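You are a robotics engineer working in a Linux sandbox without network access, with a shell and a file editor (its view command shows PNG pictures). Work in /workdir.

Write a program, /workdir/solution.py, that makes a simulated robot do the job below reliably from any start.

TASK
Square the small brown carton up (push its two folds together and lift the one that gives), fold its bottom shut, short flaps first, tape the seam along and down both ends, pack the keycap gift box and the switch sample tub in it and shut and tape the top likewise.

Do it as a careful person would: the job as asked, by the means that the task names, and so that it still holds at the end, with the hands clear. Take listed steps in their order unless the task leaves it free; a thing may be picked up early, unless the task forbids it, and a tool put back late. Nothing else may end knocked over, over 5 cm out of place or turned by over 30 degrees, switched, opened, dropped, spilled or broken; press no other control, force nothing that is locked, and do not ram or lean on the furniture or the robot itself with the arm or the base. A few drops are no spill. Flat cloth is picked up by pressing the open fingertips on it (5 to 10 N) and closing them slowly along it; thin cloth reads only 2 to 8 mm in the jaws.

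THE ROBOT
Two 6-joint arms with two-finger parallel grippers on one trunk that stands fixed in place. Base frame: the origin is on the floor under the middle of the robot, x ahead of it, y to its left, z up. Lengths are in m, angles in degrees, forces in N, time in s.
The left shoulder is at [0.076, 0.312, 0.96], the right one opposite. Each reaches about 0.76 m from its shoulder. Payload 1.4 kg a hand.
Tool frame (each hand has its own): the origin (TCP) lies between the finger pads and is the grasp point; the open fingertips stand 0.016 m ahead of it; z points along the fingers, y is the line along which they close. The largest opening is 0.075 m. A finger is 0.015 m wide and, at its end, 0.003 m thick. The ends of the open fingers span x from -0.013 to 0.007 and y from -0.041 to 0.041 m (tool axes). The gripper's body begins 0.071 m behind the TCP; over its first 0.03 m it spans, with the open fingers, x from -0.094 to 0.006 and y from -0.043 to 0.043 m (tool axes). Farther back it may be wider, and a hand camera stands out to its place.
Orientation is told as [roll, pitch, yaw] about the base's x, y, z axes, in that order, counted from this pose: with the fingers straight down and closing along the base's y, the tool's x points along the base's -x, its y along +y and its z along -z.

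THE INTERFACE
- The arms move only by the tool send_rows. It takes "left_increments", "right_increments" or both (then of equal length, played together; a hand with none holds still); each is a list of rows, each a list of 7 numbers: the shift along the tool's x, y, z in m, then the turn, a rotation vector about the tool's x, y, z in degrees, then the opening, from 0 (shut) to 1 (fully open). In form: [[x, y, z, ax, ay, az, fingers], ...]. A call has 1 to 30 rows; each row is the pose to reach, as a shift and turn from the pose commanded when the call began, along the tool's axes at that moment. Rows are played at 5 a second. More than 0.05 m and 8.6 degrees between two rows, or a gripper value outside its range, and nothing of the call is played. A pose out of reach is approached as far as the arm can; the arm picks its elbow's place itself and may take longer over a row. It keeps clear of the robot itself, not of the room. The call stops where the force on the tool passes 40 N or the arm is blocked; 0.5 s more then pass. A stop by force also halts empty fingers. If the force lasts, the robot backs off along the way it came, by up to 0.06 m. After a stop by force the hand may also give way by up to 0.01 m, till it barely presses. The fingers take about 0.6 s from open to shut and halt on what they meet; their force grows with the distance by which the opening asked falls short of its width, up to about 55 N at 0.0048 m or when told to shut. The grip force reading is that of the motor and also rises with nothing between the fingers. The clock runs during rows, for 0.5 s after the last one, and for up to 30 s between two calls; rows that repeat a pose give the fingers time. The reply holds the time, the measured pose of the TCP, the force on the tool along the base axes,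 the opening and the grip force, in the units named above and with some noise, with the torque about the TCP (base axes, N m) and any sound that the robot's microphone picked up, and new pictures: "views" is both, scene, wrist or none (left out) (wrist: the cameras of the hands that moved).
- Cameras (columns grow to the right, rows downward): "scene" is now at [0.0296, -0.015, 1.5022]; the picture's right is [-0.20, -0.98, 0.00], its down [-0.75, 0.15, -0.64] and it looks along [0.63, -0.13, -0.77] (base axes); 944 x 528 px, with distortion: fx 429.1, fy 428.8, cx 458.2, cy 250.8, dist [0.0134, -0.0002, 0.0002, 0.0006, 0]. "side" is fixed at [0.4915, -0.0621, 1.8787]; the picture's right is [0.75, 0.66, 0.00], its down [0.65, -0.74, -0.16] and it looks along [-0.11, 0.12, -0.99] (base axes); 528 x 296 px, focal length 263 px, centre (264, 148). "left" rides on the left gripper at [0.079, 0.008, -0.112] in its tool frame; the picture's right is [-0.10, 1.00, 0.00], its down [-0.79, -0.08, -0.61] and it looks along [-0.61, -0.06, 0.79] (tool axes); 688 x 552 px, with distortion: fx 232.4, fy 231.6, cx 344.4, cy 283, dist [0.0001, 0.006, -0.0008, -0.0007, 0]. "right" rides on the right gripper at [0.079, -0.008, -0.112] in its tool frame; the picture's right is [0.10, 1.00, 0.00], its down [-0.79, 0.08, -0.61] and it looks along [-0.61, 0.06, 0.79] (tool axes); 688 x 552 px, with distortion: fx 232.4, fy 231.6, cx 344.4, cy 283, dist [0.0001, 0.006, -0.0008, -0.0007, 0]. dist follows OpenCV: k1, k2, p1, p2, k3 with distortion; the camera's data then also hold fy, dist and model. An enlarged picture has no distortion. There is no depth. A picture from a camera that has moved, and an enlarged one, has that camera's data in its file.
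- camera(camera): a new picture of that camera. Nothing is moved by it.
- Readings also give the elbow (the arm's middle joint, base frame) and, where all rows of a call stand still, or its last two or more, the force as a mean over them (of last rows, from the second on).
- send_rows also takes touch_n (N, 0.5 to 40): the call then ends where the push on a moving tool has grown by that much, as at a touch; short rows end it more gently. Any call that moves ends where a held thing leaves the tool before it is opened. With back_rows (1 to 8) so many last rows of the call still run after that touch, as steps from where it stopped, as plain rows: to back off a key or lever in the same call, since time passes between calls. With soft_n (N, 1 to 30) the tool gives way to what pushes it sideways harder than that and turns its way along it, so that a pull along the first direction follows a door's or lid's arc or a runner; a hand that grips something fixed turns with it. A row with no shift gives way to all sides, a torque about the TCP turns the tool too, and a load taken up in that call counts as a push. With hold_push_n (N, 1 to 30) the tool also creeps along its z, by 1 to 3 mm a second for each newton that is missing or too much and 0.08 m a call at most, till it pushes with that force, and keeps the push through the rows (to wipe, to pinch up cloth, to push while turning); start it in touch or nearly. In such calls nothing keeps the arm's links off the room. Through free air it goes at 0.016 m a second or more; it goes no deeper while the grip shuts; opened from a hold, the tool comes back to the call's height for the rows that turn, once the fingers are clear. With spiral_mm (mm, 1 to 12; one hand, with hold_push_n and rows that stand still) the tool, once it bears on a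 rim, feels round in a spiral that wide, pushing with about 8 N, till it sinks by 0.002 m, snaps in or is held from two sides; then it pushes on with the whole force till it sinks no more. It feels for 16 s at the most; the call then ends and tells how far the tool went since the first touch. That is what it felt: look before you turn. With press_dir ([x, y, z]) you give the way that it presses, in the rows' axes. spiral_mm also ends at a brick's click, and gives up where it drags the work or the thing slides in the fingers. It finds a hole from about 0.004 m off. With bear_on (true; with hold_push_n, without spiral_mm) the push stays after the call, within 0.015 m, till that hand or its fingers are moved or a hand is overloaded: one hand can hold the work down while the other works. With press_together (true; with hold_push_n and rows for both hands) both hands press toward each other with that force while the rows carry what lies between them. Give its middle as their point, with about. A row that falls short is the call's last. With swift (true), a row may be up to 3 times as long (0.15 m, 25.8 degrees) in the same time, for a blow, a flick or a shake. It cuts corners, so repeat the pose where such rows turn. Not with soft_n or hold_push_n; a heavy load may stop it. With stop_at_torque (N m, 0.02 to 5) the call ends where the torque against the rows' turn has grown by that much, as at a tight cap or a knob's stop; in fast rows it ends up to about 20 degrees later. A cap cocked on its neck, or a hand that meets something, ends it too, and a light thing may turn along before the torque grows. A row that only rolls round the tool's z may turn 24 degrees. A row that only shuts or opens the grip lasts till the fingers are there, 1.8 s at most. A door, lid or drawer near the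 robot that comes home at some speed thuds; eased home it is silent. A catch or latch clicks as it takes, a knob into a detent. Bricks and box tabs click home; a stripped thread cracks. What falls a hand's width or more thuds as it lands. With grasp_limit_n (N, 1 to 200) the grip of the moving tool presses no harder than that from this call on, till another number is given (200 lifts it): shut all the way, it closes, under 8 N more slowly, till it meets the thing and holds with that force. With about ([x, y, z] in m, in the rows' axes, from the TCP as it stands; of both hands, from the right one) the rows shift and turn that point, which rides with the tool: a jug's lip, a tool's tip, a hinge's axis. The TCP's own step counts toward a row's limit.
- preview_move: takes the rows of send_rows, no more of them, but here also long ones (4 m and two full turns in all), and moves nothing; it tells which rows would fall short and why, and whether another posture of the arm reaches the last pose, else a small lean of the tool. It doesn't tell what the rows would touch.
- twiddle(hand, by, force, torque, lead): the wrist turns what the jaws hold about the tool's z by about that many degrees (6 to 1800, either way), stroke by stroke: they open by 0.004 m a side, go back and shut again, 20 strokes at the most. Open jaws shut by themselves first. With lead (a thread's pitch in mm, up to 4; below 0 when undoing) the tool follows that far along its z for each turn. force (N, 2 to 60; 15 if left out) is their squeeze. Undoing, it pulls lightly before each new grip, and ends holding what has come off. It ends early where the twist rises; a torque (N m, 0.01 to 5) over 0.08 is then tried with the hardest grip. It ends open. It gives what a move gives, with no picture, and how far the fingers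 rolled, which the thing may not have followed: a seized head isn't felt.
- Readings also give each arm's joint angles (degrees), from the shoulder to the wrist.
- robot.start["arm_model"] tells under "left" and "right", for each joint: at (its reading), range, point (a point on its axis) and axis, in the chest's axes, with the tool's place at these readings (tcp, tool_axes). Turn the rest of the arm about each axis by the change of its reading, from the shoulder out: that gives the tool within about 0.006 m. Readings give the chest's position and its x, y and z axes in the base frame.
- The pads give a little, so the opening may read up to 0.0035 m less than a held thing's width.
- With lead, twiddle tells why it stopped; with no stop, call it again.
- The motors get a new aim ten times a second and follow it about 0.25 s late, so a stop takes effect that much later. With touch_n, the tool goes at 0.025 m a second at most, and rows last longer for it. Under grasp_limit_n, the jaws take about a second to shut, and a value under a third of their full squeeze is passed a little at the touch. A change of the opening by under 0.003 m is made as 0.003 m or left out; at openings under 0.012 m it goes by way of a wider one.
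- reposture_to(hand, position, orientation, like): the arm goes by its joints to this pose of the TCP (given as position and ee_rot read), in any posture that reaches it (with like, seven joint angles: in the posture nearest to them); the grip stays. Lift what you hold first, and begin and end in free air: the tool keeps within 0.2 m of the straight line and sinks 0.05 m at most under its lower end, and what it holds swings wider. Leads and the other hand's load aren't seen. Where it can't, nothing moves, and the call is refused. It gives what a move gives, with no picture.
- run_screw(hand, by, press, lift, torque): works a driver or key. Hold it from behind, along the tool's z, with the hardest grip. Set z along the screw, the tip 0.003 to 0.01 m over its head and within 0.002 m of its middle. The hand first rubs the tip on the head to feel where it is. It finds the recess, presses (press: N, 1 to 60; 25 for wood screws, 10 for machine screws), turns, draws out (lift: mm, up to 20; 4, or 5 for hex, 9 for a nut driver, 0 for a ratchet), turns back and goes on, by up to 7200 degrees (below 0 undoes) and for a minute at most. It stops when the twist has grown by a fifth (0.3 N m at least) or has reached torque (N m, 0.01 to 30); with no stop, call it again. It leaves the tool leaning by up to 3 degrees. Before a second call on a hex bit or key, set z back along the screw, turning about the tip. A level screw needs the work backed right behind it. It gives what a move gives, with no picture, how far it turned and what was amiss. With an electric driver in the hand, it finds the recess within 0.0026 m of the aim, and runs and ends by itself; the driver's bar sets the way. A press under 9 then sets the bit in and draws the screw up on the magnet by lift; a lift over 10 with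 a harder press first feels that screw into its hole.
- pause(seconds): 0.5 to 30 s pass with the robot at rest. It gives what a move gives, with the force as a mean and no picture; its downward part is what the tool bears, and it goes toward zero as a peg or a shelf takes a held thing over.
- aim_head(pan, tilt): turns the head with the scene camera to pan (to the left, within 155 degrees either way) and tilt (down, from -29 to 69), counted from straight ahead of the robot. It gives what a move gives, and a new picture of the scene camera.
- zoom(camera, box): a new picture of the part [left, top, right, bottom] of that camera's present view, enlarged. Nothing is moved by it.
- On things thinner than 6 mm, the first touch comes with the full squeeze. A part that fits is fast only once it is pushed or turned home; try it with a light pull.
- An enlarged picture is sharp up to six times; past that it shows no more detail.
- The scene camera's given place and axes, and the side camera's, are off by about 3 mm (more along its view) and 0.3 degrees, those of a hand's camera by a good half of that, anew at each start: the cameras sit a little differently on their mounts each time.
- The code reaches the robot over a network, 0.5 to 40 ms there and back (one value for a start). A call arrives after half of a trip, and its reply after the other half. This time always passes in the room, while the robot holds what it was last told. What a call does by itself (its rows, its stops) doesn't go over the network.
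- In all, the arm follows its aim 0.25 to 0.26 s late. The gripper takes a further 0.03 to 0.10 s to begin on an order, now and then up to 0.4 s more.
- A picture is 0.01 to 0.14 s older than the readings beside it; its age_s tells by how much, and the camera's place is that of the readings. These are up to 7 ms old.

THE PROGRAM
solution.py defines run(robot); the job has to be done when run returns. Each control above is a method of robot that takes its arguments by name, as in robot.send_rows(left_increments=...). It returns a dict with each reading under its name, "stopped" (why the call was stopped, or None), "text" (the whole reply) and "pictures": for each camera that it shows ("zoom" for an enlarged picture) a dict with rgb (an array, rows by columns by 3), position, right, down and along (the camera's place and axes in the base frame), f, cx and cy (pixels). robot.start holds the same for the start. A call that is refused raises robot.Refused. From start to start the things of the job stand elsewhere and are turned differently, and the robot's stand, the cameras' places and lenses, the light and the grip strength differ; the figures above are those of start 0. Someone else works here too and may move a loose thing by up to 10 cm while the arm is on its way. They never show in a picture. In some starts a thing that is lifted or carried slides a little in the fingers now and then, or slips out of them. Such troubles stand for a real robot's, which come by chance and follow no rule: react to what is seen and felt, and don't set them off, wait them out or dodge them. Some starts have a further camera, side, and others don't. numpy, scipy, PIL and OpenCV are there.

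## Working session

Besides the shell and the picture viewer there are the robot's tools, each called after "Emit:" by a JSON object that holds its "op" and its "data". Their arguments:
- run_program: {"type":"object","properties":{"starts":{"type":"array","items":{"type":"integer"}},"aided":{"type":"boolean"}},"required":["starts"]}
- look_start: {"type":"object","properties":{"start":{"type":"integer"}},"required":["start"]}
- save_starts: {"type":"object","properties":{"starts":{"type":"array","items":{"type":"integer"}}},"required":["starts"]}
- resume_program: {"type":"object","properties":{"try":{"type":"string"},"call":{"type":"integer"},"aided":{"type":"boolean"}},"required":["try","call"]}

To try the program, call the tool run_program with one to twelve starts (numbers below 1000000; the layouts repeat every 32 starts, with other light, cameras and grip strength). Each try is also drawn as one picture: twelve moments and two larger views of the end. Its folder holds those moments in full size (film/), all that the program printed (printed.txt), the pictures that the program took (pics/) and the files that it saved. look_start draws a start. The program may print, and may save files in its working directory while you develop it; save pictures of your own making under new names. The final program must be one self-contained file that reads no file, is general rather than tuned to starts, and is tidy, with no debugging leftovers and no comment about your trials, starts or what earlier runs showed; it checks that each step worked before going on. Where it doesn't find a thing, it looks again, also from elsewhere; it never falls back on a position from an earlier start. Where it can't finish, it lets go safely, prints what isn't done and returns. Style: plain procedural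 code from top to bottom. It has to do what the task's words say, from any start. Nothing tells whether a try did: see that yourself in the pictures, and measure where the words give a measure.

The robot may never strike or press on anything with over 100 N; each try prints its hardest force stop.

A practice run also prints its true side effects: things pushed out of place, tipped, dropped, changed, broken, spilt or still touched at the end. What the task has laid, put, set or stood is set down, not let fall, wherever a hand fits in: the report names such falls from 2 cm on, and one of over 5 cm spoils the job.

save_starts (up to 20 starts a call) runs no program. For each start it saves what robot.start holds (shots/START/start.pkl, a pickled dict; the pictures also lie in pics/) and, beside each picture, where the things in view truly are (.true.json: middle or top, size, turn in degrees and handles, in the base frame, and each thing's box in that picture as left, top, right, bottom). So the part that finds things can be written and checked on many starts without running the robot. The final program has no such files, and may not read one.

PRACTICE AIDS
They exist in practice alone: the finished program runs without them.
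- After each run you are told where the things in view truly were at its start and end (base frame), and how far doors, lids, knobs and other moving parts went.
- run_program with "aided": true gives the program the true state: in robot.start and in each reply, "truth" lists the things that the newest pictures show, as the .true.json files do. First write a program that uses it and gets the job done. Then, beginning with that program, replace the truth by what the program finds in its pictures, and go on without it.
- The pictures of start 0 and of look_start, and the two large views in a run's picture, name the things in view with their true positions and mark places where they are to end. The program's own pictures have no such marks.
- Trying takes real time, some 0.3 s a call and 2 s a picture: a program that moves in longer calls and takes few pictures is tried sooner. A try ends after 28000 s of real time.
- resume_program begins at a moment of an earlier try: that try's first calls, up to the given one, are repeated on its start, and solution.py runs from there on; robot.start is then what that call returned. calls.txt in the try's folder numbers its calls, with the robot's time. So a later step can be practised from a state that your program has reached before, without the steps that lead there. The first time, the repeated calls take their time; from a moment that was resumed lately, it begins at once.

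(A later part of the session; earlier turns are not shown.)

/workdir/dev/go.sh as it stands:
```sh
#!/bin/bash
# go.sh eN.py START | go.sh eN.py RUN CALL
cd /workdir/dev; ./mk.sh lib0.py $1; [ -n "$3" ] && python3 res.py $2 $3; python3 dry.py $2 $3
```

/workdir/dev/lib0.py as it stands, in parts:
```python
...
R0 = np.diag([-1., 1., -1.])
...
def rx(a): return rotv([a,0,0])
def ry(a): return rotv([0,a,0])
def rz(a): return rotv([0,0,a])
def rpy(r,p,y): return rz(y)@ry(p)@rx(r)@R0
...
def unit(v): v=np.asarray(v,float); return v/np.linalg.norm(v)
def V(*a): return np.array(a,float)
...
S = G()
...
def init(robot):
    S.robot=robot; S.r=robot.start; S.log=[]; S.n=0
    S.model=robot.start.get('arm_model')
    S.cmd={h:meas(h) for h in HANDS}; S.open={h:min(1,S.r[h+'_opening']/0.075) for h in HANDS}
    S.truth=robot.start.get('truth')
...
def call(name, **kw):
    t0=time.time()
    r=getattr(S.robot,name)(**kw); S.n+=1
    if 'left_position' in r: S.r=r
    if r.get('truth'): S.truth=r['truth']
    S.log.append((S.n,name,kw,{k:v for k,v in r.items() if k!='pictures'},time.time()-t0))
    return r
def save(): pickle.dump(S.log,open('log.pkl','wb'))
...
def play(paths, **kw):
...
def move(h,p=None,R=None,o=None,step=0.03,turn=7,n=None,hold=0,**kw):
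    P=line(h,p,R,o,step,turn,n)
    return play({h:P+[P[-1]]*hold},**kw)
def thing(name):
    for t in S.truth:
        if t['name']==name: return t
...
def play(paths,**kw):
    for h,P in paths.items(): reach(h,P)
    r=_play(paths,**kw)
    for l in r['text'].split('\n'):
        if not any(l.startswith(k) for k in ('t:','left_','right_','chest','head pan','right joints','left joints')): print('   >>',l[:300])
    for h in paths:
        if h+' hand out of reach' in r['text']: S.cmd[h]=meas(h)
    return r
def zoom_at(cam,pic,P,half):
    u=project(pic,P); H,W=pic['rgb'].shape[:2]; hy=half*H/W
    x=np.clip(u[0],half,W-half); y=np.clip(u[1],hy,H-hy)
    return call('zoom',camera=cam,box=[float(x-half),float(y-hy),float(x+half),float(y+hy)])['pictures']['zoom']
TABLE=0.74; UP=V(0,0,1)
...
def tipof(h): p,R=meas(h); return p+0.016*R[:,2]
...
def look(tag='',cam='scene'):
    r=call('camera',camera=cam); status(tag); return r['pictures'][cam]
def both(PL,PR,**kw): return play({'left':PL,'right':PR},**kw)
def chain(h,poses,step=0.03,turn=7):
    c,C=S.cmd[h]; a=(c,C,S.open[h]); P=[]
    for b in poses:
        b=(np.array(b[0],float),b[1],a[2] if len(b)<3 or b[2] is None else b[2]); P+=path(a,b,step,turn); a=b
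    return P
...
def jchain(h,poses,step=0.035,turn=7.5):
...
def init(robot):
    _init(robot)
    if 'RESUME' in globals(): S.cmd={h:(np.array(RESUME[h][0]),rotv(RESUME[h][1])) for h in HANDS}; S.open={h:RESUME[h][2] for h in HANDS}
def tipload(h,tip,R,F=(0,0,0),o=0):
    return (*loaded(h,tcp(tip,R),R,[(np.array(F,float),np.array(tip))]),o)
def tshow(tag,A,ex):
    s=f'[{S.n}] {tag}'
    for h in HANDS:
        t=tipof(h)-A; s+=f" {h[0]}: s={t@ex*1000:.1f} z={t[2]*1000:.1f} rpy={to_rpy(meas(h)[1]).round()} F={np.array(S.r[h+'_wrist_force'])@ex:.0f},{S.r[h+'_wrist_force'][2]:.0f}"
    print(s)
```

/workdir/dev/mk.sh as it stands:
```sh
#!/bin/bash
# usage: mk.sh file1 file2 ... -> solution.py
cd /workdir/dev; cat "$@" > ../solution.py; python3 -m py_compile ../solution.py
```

Emit:
{"op": "run_program", "data": {"starts": [3], "aided": true}}

```text
start 3: the program crashed; ended at 97 s after 66 calls; force stops 0; side effects: none; picture: runs/025_start3/film.png
truly, at the start (base frame, m): small brown carton middle [0.407, -0.033, 0.742], turned -95.0 degrees; keycap gift box middle [0.382, 0.204, 0.758], turned -169.0 degrees; small brown carton inside top [0.363, -0.029, 0.818], turned -95.0 degrees; switch sample tub middle [0.513, 0.301, 0.761], turned 41.0 degrees; folded green t-shirt middle [0.386, 0.564, 0.77], turned -89.0 degrees; folded green t-shirt middle [0.383, 0.555, 0.75], turned -91.0 degrees; teal tape gun middle [0.473, -0.458, 0.769], turned -2.0 degrees; small brown carton right bottom flap middle [0.306, -0.21, 0.744], turned to -0.0 degrees (shut 90.0, open 0.0); small brown carton right wall middle [0.391, -0.218, 0.744], turned to 2.0 degrees (shut 90.0, open 0.0); small brown carton back bottom flap middle [0.306, -0.175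, 0.751], turned to 0.0 degrees (shut 90.0, open 0.0); small brown carton back wall middle [0.394, -0.183, 0.751], turned to 178.0 degrees (shut 90.0, open 0.0); small brown carton back top flap middle [0.483, -0.19, 0.751], turned to 0.0 degrees (shut 90.0, open 0.0)
truly, at the end (base frame, m): keycap gift box middle [0.378, 0.274, 0.758], turned -179.0 degrees; small brown carton inside top [0.374, 0.138, 0.818], turned -89.0 degrees; switch sample tub middle [0.513, 0.301, 0.761], turned 41.0 degrees; small brown carton left wall middle [0.418, 0.173, 0.748], turned to 2.0 degrees (shut 90.0, open 0.0); small brown carton left top flap middle [0.503, 0.175, 0.748], turned to 0.1 degrees (shut 90.0, open 0.0); small brown carton left bottom flap middle [0.333, 0.172, 0.748], turned to 0.1 degrees (shut 90.0, open 0.0); small brown carton front top flap middle [0.507, 0.14, 0.742], turned to 0.1 degrees (shut 90.0, open 0.0); small brown carton front bottom flap middle [0.329, 0.137, 0.742], turned to 0.1 degrees (shut 90.0, open 0.0); small brown carton right wall middle [0.421, -0.047, 0.744], turned to 2.0 degrees (shut 90.0, open 0.0); small brown carton right bottom flap middle [0.336, -0.048, 0.744], turned to -0.1 degrees (shut 90.0, open 0.0); small brown carton right top flap middle [0.506, -0.045, 0.744], turned to -0.0 degrees (shut 90.0, open 0.0); small brown carton back wall middle [0.421, -0.012, 0.751], turned to 178.0 degrees (shut 90.0, open 0.0); small brown carton back bottom flap middle [0.332, -0.013, 0.751], turned to 0.2 degrees (shut 90.0, open 0.0); small brown carton back top flap middle [0.509, -0.01, 0.751], turned to 0.2 degrees (shut 90.0, open 0.0); teal tape gun middle [0.473, -0.458, 0.769], turned -2.0 degrees; macro pad leaflet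 middle [0.671, -0.15, 0.873], turned 90.0 degrees
truly, parts that move: small brown carton right bottom flap turns from 90 (shut) to 0 (open) degrees: -0 at the start, -0.1 to -0 on the way, -0.1 at the end; small brown carton right wall turns from 90 (shut) to 0 (open) degrees: 2 at the start, 2 to 7.2 on the way, 2 at the end; small brown carton back bottom flap turns from 90 (shut) to 0 (open) degrees: 0 at the start, 0 to 0.2 on the way, 0.2 at the end; small brown carton back wall turns from 90 (shut) to 0 (open) degrees: 178 at the start, 172.8 to 178 on the way, 178 at the end; small brown carton back top flap turns from 90 (shut) to 0 (open) degrees: 0 at the start, 0 to 0.2 on the way, 0.2 at the end; small brown carton left wall turns from 90 (shut) to 0 (open) degrees: 2 at the start, 2 to 7.2 on the way, 2 at the end; small brown carton left top flap turns from 90 (shut) to 0 (open) degrees: 0 at the start, 0 to 0.1 on the way, 0.1 at the end; small brown carton left bottom flap turns from 90 (shut) to 0 (open) degrees: 0 at the start, 0 to 0.2 on the way, 0.1 at the end
(38, 0, 3, 0.003) -> 20 F 21 th 7.199999999999989 tilt 0
(28, 0, 3, 0.003) -> 20 F 17 th 7.0 tilt 0
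(50, 0, 3, 0.003) -> slip F 7 th 2.0 tilt 4
(38, 1, 3, 0.003) -> None F 24 th 2.0 tilt 2
(50, 1, 3, 0.003) -> slip F 0 th 2.0 tilt 0
(38, 0, -5, 0.003) -> None F 9 th 2.0 tilt None
Traceback (most recent call last):
  File "solution.py", line 259, in run
    try: trial(*a,0.0)
         ~~~~~^^^^^^^^
  File "solution.py", line 238, in trial
    t=thing('small brown carton'); cc=np.array(t['centre']); cc[2]=TABLE; Y=rz(t['yaw']+90); ex=Y@V(0,-1,0)
                                               ~^^^^^^^^^^
TypeError: 'NoneType' object is not subscriptable
```

```bash
cd /workdir/dev
cat > e9.py <<'E'
def trial(lt,rt,dz,A0,Y):
    ex=Y@V(0,-1,0); A=A0; RL=Y@rpy(-lt,0,0); RR=Y@rpy(rt,0,0); l=A-0.003*ex; r=A+0.39*ex
    lo_=lambda p,F=(0,0,0): tipload('left',p,RL,F)
    both(jchain('left',[lo_(l+0.02*UP-0.03*ex)]),jchain('right',[tipload('right',r+0.02*UP,RR)]))
    both(chain('left',[lo_(l+0.002*UP-0.03*ex),lo_(l+0.002*UP+0.003*ex),lo_(l,-6*UP)],0.008),chain('right',[tipload('right',r,RR,-1.5*UP)],0.005))
    zr=tipof('right')[2]-TABLE
    r=r+(zr+dz)*UP; r1=r-0.022*ex
    both(chain('left',[lo_(l,-12*UP+5*ex)],0.005),chain('right',[tipload('right',r,RR),tipload('right',r1,RR,-3*ex)],0.004)); z1=tipof('right')[2]-TABLE-zr
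    s=call('camera',camera='right')['pictures']['right']; zoom_at('right',s,tipof('right'),45)
    move('right',*tipload('right',r1+0.012*UP,RR,-6*ex),step=0.005)
    res=None
    for f in (8,11,14,17,20,23):
        both(chain('left',[lo_(l,-(10+0.4*f)*UP+0.9*f*ex)],0.006),chain('right',[tipload('right',r1+0.012*UP,RR,-f*ex)],0.006),views='wrist')
        w=thing('small brown carton back wall') or thing('small brown carton left wall'); F=np.array(S.r['right_wrist_force'])@ex
        if min(w['now'],180-w['now'])>3: res=f; break
        if F<f/3: res=f'slip{f}'; break
    print((lt,rt,dz),'zr',round(zr*1000,1),'z1',round(z1*1000,1),'->',res,'F',round(F),'th',round(min(w['now'],180-w['now']),1),'left s',round((tipof('left')-A)@ex*1000))
    both(chain('left',[lo_(l,-6*UP)],0.01),chain('right',[tipload('right',r1+0.012*UP,RR,-3*ex),tipload('right',r1+0.003*UP,RR,-3*ex),tipload('right',r+0.02*UP,RR)],0.01))
    move('left',*lo_(l+0.02*UP-0.01*ex))
def run(robot):
    init(robot)
    try:
        t=thing('small brown carton'); cc=np.array(t['centre']); cc[2]=TABLE; Y=rz(t['yaw']+90); A=cc-0.11*Y@V(0,-1,0)
        for a in [(33,20,0.002),(33,20,0.004),(33,20,0.0055),(33,20,0.007),(33,20,0.0085),(33,13,0.004),(33,13,0.007),(33,3,0.003)]:
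            try: trial(*a,A,Y)
            except RuntimeError as e: print(a,e)
    finally:
        save()
E
./go.sh "e9.py" 3
```

```text
dry ok 72 calls 90 s; margins {'left': 9, 'right': 16}
```

Emit:
{"op": "run_program", "data": {"starts": [3], "aided": true}}

```text
start 3: the program ran to its end; ended at 115 s after 91 calls; force stops 0; side effects: none; picture: runs/026_start3/film.png
truly, at the start (base frame, m): small brown carton middle [0.407, -0.033, 0.742], turned -95.0 degrees; keycap gift box middle [0.382, 0.204, 0.758], turned -169.0 degrees; small brown carton inside top [0.363, -0.029, 0.818], turned -95.0 degrees; switch sample tub middle [0.513, 0.301, 0.761], turned 41.0 degrees; folded green t-shirt middle [0.386, 0.564, 0.77], turned -89.0 degrees; folded green t-shirt middle [0.383, 0.555, 0.75], turned -91.0 degrees; teal tape gun middle [0.473, -0.458, 0.769], turned -2.0 degrees; small brown carton right bottom flap middle [0.306, -0.21, 0.744], turned to -0.0 degrees (shut 90.0, open 0.0); small brown carton right wall middle [0.391, -0.218, 0.744], turned to 2.0 degrees (shut 90.0, open 0.0); small brown carton back bottom flap middle [0.306, -0.175, 0.751], turned to 0.0 degrees (shut 90.0, open 0.0); small brown carton back wall middle [0.394, -0.183, 0.751], turned to 178.0 degrees (shut 90.0, open 0.0); small brown carton back top flap middle [0.483, -0.19, 0.751], turned to 0.0 degrees (shut 90.0, open 0.0)
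truly, at the end (base frame, m): small brown carton middle [0.41, -0.026, 0.742], turned -95.0 degrees; keycap gift box middle [0.382, 0.204, 0.758], turned -169.0 degrees; small brown carton inside top [0.366, -0.022, 0.818], turned -95.0 degrees; switch sample tub middle [0.513, 0.301, 0.761], turned 41.0 degrees; small brown carton left wall middle [0.414, 0.009, 0.748], turned to 2.0 degrees (shut 90.0, open 0.0); small brown carton right wall middle [0.393, -0.21, 0.744], turned to 2.0 degrees (shut 90.0, open 0.0); small brown carton left bottom flap middle [0.329, 0.017, 0.748], turned to 0.0 degrees (shut 90.0, open 0.0); small brown carton left top flap middle [0.498, 0.001, 0.748], turned to 0.0 degrees (shut 90.0, open 0.0); small brown carton right bottom flap middle [0.308, -0.202, 0.744], turned to 0.0 degrees (shut 90.0, open 0.0); small brown carton back wall middle [0.396, -0.175, 0.751], turned to 178.0 degrees (shut 90.0, open 0.0); small brown carton front bottom flap middle [0.322, -0.017, 0.742], turned to 0.0 degrees (shut 90.0, open 0.0); small brown carton front top flap middle [0.499, -0.034, 0.742], turned to 0.1 degrees (shut 90.0, open 0.0); small brown carton back bottom flap middle [0.308, -0.167, 0.751], turned to 0.1 degrees (shut 90.0, open 0.0); small brown carton back top flap middle [0.485, -0.183, 0.751], turned to 0.1 degrees (shut 90.0, open 0.0); teal tape gun middle [0.473, -0.458, 0.769], turned -2.0 degrees; macro pad leaflet middle [0.671, -0.15, 0.873], turned 90.0 degrees
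truly, parts that move: small brown carton right bottom flap turns from 90 (shut) to 0 (open) degrees: -0 at the start, -0 to -0 on the way, 0 at the end; small brown carton right wall turns from 90 (shut) to 0 (open) degrees: 2 at the start, 2 to 6.9 on the way, 2 at the end; small brown carton back bottom flap turns from 90 (shut) to 0 (open) degrees: 0 at the start, 0 to 0.1 on the way, 0.1 at the end; small brown carton back wall turns from 90 (shut) to 0 (open) degrees: 178 at the start, 173.1 to 178 on the way, 178 at the end; small brown carton back top flap turns from 90 (shut) to 0 (open) degrees: 0 at the start, 0 to 0.1 on the way, 0.1 at the end; small brown carton left wall turns from 90 (shut) to 0 (open) degrees: 2 at the start, 2 to 6.9 on the way, 2 at the end; small brown carton left top flap turns from 90 (shut) to 0 (open) degrees: 0 at the start, 0 to 0 on the way, 0 at the end; small brown carton left bottom flap turns from 90 (shut) to 0 (open) degrees: 0 at the start, 0 to 0 on the way, 0 at the end
(33, 20, 0.002) zr -0.1 z1 3.1 -> None F 25 th 2.0 left s 3
(33, 20, 0.004) zr -0.4 z1 5.8 -> 11 F 11 th 5.5 left s -1
(33, 20, 0.0055) zr 1.2 z1 7.4 -> 14 F 15 th 6.7 left s -1
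(33, 20, 0.007) zr -0.1 z1 8.8 -> 14 F 15 th 6.9 left s -1
(33, 20, 0.0085) zr -0.1 z1 12.1 -> slip8 F 1 th 2.0 left s -2
(33, 13, 0.004) zr 0.2 z1 5.3 -> 14 F 15 th 5.8 left s 0
(33, 13, 0.007) zr -0.1 z1 8.3 -> 14 F 13 th 6.9 left s -1
(33, 3, 0.003) zr 1.6 z1 3.1 -> None F 24 th 2.0 left s 1
```

```bash
cd /workdir/dev
cat > st1.py <<'E'
def theta():
    for n in ('left','right','back'):
        w=thing(f'small brown carton {n} wall')
        if w: return 180-w['now'] if n=='back' else w['now']
def onarc(A,ex,th,s,out):
    c,n=np.cos(np.radians(th)),np.sin(np.radians(th)); return A+(0.22+s*c+out*n)*ex+(0.0035+s*n-out*c)*UP,n*ex-c*UP
def crack(cc,yaw):
    Y=rz(yaw+90); ex=Y@V(0,-1,0); A=V(cc[0],cc[1],TABLE)-0.11*ex
    RL=Y@rpy(-33,0,0); RR=Y@rpy(16,0,0); l=A-0.007*ex; r=A+0.39*ex
    L=lambda p,F=(0,0,0): tipload('left',p,RL,F); R=lambda p,F=(0,0,0): tipload('right',p,RR,F)
    both(jchain('left',[L(l+0.06*UP)]),jchain('right',[R(r+0.07*UP)]))
    both(chain('left',[L(l+0.015*UP)]),chain('right',[R(r+0.015*UP)]))
    both(chain('left',[L(l,-6*UP)],0.005),chain('right',[R(r,-1.5*UP)],0.005))
    zr=tipof('right')[2]-TABLE; r=r+(zr+0.0055)*UP; r1=r-0.026*ex; A=A-0.004*ex
    both(chain('left',[L(l,-12*UP+5*ex)],0.005),chain('right',[R(r),R(r1,-3*ex)],0.004))
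    move('right',*R(r1+0.012*UP,-6*ex),step=0.005)
    both(chain('left',[L(l,-16*UP+15*ex)],0.005,2),chain('right',[R(r1+0.012*UP,-17*ex),R(r1+0.03*UP-0.003*ex,-17*ex)],0.005))
    PL=[];PR=[]
    for th in np.arange(14,31,2):
        f=np.interp(th,[13,24],[17,8]); PR.append(R(onarc(A,ex,th,0.15,0)[0]+zr*UP,-f*ex)); PL.append(L(l,-(8+0.4*f)*UP+0.9*f*ex))
    both(PL,PR); tshow('30',A,ex); look()
    if theta()<10: raise RuntimeError('did not give')
    PR=[R(onarc(A,ex,th,0.15,0)[0]+zr*UP,-np.interp(th,[30,55],[8,4])*ex) for th in np.arange(33,58,3)]
    play({'right':PR}); tshow('57',A,ex); look()
    PR=[R(onarc(A,ex,th,0.15,0)[0]+zr*UP+np.interp(th,[10,30],[0.03,0])*ex,-2*ex) for th in np.arange(52,7,-4)]
    play({'right':PR}); look('rest')
    return A,Y
def erect(A,Y,th0,shift=0.12,top=140):
    ex=Y@V(0,-1,0); RLof=lambda t:Y@rpy(-t,0,0); RRof=lambda t,p=-5:Y@rpy(t,p,0)
    PL=[];PR=[]
    for th in np.arange(th0,113,2.5):
        a=A+shift*np.interp(th,[25,85],[0,1])*ex; f=np.interp(th,[13,30,60],[4,3,2])
        c,nr=onarc(a,ex,th,0.15,0.0035); tip=c+0.004*ex-0.015*UP
        if th>60: tip=tip+(onarc(a,ex,th,np.interp(th,[90,112],[0.133,0.122]),0.006)[0]-tip)*min(1,(th-60)/25)
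        PR.append(tipload('right',tip,RRof(np.interp(th,[60,100],[10,25]),np.interp(th,[15,80],[-3,-22])),-f*unit(ex+(th>60)*nr)))
        PL.append(tipload('left',a-0.003*ex+0.002*UP,RLof(np.interp(th,[70,105],[33,50])),f*ex))
    A=a; p,R,o=PR[0]
    both(chain('left',PL[:1],0.01),chain('right',[(p+0.035*ex,R,o),PR[0]],0.01))
    both(PL[:20],PR[:20]); tshow('mid',A,ex); look()
    both(PL[20:],PR[20:]); tshow('112',A,ex); look()
    play({'left':chain('left',[tipload('left',A-0.05*ex+0.02*UP,RLof(50)),tipload('left',A-0.16*ex+0.10*UP,RLof(38))])}); look('left away')
    PR=[]
    for th in np.arange(114,top+1,2):
        tip,nr=onarc(A,ex,th,np.interp(th,[112,150],[0.122,0.10]),0.006); PR.append(tipload('right',tip,RRof(25,-22),-2*nr))
    play({'right':PR}); tshow('top',A,ex); look()
    PR=[tipload('right',onarc(A,ex,th,0.12,0.006)[0],RRof(25,-22)) for th in np.arange(top-2,60,-3)]
    play({'right':PR}); look('rest')
E
cat > e7.py <<'E'
def run(robot):
    init(robot)
    try:
        t=thing('small brown carton'); A,Y=crack(t['centre'],t['yaw'])
        t=thing('small brown carton'); Y=rz(t['yaw']+90); A=V(*t['centre'][:2],TABLE)-0.11*Y@V(0,-1,0)
        erect(A,Y,max(theta(),10))
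    finally:
        save()
E
sed -i "s/if theta()<10: raise/if theta()<10 and 'Fake' not in str(type(S.robot)): raise/" st1.py
./go.sh "st1.py e7.py" 3
```

```text
dry ok 23 calls 43 s; margins {'left': 9, 'right': 16}
```

Emit:
{"op": "run_program", "data": {"starts": [3], "aided": true}}

```text
start 3: the program ran to its end; ended at 43 s after 23 calls; force stops 0; side effects: none; picture: runs/027_start3/film.png
truly, at the start (base frame, m): small brown carton middle [0.407, -0.033, 0.742], turned -95.0 degrees; keycap gift box middle [0.382, 0.204, 0.758], turned -169.0 degrees; small brown carton inside top [0.363, -0.029, 0.818], turned -95.0 degrees; switch sample tub middle [0.513, 0.301, 0.761], turned 41.0 degrees; folded green t-shirt middle [0.386, 0.564, 0.77], turned -89.0 degrees; folded green t-shirt middle [0.383, 0.555, 0.75], turned -91.0 degrees; teal tape gun middle [0.473, -0.458, 0.769], turned -2.0 degrees; small brown carton right bottom flap middle [0.306, -0.21, 0.744], turned to -0.0 degrees (shut 90.0, open 0.0); small brown carton right wall middle [0.391, -0.218, 0.744], turned to 2.0 degrees (shut 90.0, open 0.0); small brown carton back bottom flap middle [0.306, -0.175, 0.751], turned to 0.0 degrees (shut 90.0, open 0.0); small brown carton back wall middle [0.394, -0.183, 0.751], turned to 178.0 degrees (shut 90.0, open 0.0); small brown carton back top flap middle [0.483, -0.19, 0.751], turned to 0.0 degrees (shut 90.0, open 0.0)
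truly, at the end (base frame, m): small brown carton middle [0.422, 0.015, 0.742], turned -101.0 degrees; keycap gift box middle [0.382, 0.204, 0.758], turned -169.0 degrees; small brown carton inside top [0.378, 0.024, 0.818], turned -101.0 degrees; switch sample tub middle [0.513, 0.301, 0.761], turned 41.0 degrees; small brown carton left wall middle [0.43, 0.059, 0.779], turned to 26.7 degrees (shut 90.0, open 0.0); small brown carton left bottom flap middle [0.347, 0.074, 0.779], turned to 0.0 degrees (shut 90.0, open 0.0); small brown carton left top flap middle [0.514, 0.043, 0.779], turned to 0.0 degrees (shut 90.0, open 0.0); small brown carton front bottom flap middle [0.335, 0.032, 0.742], turned to 1.0 degrees (shut 90.0, open 0.0); small brown carton right wall middle [0.389, -0.159, 0.776], turned to 26.7 degrees (shut 90.0, open 0.0); small brown carton right top flap middle [0.473, -0.175, 0.776], turned to 0.0 degrees (shut 90.0, open 0.0); small brown carton front top flap middle [0.51, -0.001, 0.742], turned to 0.7 degrees (shut 90.0, open 0.0); small brown carton right bottom flap middle [0.306, -0.144, 0.776], turned to -0.0 degrees (shut 90.0, open 0.0); small brown carton back wall middle [0.397, -0.116, 0.813], turned to 153.3 degrees (shut 90.0, open 0.0); teal tape gun middle [0.473, -0.458, 0.769], turned -2.0 degrees; small brown carton back top flap middle [0.485, -0.133, 0.813], turned to 0.0 degrees (shut 90.0, open 0.0); small brown carton back bottom flap middle [0.31, -0.1, 0.813], turned to 0.1 degrees (shut 90.0, open 0.0)
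truly, parts that move: small brown carton right bottom flap turns from 90 (shut) to 0 (open) degrees: -0 at the start, -0 to -0 on the way, -0 at the end; small brown carton right wall turns from 90 (shut) to 0 (open) degrees: 2 at the start, 2 to 100.3 on the way, 26.7 at the end; small brown carton back bottom flap turns from 90 (shut) to 0 (open) degrees: 0 at the start, 0 to 0.1 on the way, 0.1 at the end; small brown carton back wall turns from 90 (shut) to 0 (open) degrees: 178 at the start, 79.7 to 178 on the way, 153.3 at the end; small brown carton back top flap turns from 90 (shut) to 0 (open) degrees: 0 at the start, 0 to 0 on the way, 0 at the end; small brown carton left wall turns from 90 (shut) to 0 (open) degrees: 2 at the start, 2 to 100.3 on the way, 26.7 at the end; small brown carton left top flap turns from 90 (shut) to 0 (open) degrees: 0 at the start, 0 to 0 on the way, 0 at the end; small brown carton left bottom flap turns from 90 (shut) to 0 (open) degrees: 0 at the start, 0 to 0 on the way, 0 at the end
[7] 30 l: s=-2.7 z=-1.3 rpy=[-33.  -0.  -5.] F=-9,16 r: s=339.0 z=80.2 rpy=[19.  0. -5.] F=5,-1
[8]  C=409,-22,742 y-96 t0 Kw=149.0 Lw=31.0 Rw=31.0
[9] 57 l: s=-2.7 z=-1.3 rpy=[-33.  -0.  -5.] F=-9,15 r: s=294.5 z=130.4 rpy=[18.  0. -5.] F=2,-0
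[10]  C=409,-23,743 y-96 t0 Kw=123.4 Lw=56.6 Rw=56.6
[12] rest C=409,-22,742 y-96 t0 Kw=163.0 Lw=17.0 Rw=17.0
[14] mid l: s=-47.8 z=1.7 rpy=[-32.  -0.  -6.] F=-6,2 r: s=249.7 z=122.9 rpy=[ 11. -18.  -6.] F=3,-0
[15]  C=403,-90,742 y-97 t0 Kw=122.1 Lw=57.9 Rw=57.9
[16] 112 l: s=-4.2 z=2.2 rpy=[-50.  -1.  -6.] F=-5,2 r: s=180.4 z=120.7 rpy=[ 25. -22.  -6.] F=3,2
[17]  C=402,-130,770 y-96 t13 Kw=79.7 Lw=100.3 Rw=100.3
[19] left away C=420,4,742 y-100 t0 Fbf=1.0 Ftf=0.7 Kw=141.7 Lw=38.3 Rw=38.3
[20] top l: s=-159.6 z=98.6 rpy=[-38.   0.  -6.] F=0,0 r: s=141.3 z=76.2 rpy=[ 25. -22.  -6.] F=1,2
[21]  C=422,15,742 y-101 t0 Fbf=1.0 Ftf=0.7 Kw=153.2 Lw=26.8 Rw=26.8
[23] rest C=422,15,742 y-101 t0 Fbf=1.0 Ftf=0.7 Kw=153.3 Lw=26.7 Rw=26.7
```

```bash
cd /workdir/dev
python3 - <<'E'
s=open('st1.py').read(); s=s[:s.index('def erect')]
s+='''def fork(A,Y,th,press=0.0,g=0.05,back=0.0):
    ex=Y@V(0,-1,0); tau=min(45,(180-th)/2); p=np.interp(th,[15,80],[3,20]); t=np.radians(tau); a=np.radians(max(th,tau))
    R=Y@rx(tau)@ry(-p)@R0; C=onarc(A,ex,th,0.15,0)[0]+0.0035*UP+0.003*np.sin(a)*ex
    U=C-g*(np.cos(t)+np.sin(t)/np.tan(a))*ex-press*UP+back*ex
    return tipload('right',U+g/2*(np.cos(t)*ex-np.sin(t)*UP)-0.002*R[:,2],R,-np.interp(th,[15,60],[3,1.5])*ex*(back==0),g/0.075)
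def erect(A,Y,th0,shift=0.12,top=140):
    ex=Y@V(0,-1,0); RLof=lambda t:Y@rpy(-t,0,0)
    PL=[];PR=[]
    for th in np.arange(th0,113,2.5):
        a=A+shift*np.interp(th,[25,85],[0,1])*ex; f=np.interp(th,[13,30,60],[4,3,2])
        PR.append(fork(a,Y,th,np.interp(th,[60,100],[-0.004,0.002])))
        PL.append(tipload('left',a-0.003*ex+0.002*UP,RLof(np.interp(th,[70,105],[33,50])),f*ex))
    both(chain('left',PL[:1],0.01),chain('right',[fork(A,Y,th0,-0.03,back=0.05),fork(A,Y,th0,-0.006,back=0.04),fork(A,Y,th0,-0.006,back=0.01)],0.015)); A=a
    both(PL[:20],PR[:20]); tshow('mid',A,ex); look()
    both(PL[20:],PR[20:]); tshow('112',A,ex); look()
    play({'left':chain('left',[tipload('left',A-0.05*ex+0.02*UP,RLof(50)),tipload('left',A-0.16*ex+0.10*UP,RLof(38))])}); look('left away')
    play({'right':[fork(A,Y,th,0.002) for th in np.arange(114,top+1,2)]}); tshow('top',A,ex); look()
    play({'right':[fork(A,Y,th,np.interp(th,[80,110],[-0.008,0.002])) for th in np.arange(top-2,62,-3)]}); look('rest')
    return A
def overbend(A,Y,th0,top,hold=0):
    play({'right':chain('right',[fork(A,Y,th0,-0.01,back=0.015)],0.015)+[fork(A,Y,th,np.interp(th,[th0,100],[-0.003,0.002])) for th in np.linspace(th0,top,22)]+[fork(A,Y,top,0.002)]*hold}); look('top')
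    play({'right':[fork(A,Y,th,np.interp(th,[80,110],[-0.008,0.002])) for th in np.arange(top-2,66,-3)]}); look('rest')
def lying():
    t=thing('small brown carton'); Y=rz(t['yaw']+90); return V(*t['centre'][:2],TABLE)-0.11*Y@V(0,-1,0),Y
'''
open('st1.py','w').write(s)
E
cat > e7.py <<'E'
def run(robot):
    init(robot)
    try:
        erect(*lying(),max(theta(),15),top=136)
        overbend(*lying(),max(theta(),70),142)
        overbend(*lying(),max(theta(),70),142,hold=15)
    finally:
        save()
E
./go.sh "st1.py e7.py" 27 12
```

```text
dry ok 20 calls 47 s; margins {'left': 35, 'right': 41}
```

```bash
cd /workdir; ls; ls dev; wc -l dev/*.py solution.py
```

```text
__pycache__
dev
pics
runs
shots
solution.py
start0
tmp
dry.py
e1.py
e2.py
e3.py
e4.py
e5.py
e6.py
e7.py
e8.py
e9.py
go.sh
lay.py
lib0.py
mk.sh
mont.py
off.py
res.py
s1.py
s2.py
st1.py
   41 dev/dry.py
   14 dev/e1.py
   20 dev/e2.py
   26 dev/e3.py
   20 dev/e4.py
   22 dev/e5.py
   20 dev/e6.py
    8 dev/e7.py
    7 dev/e8.py
   28 dev/e9.py
   28 dev/lay.py
  235 dev/lib0.py
   19 dev/mont.py
   22 dev/off.py
   23 dev/res.py
   22 dev/s1.py
   30 dev/s2.py
   51 dev/st1.py
  297 solution.py
  933 total
```

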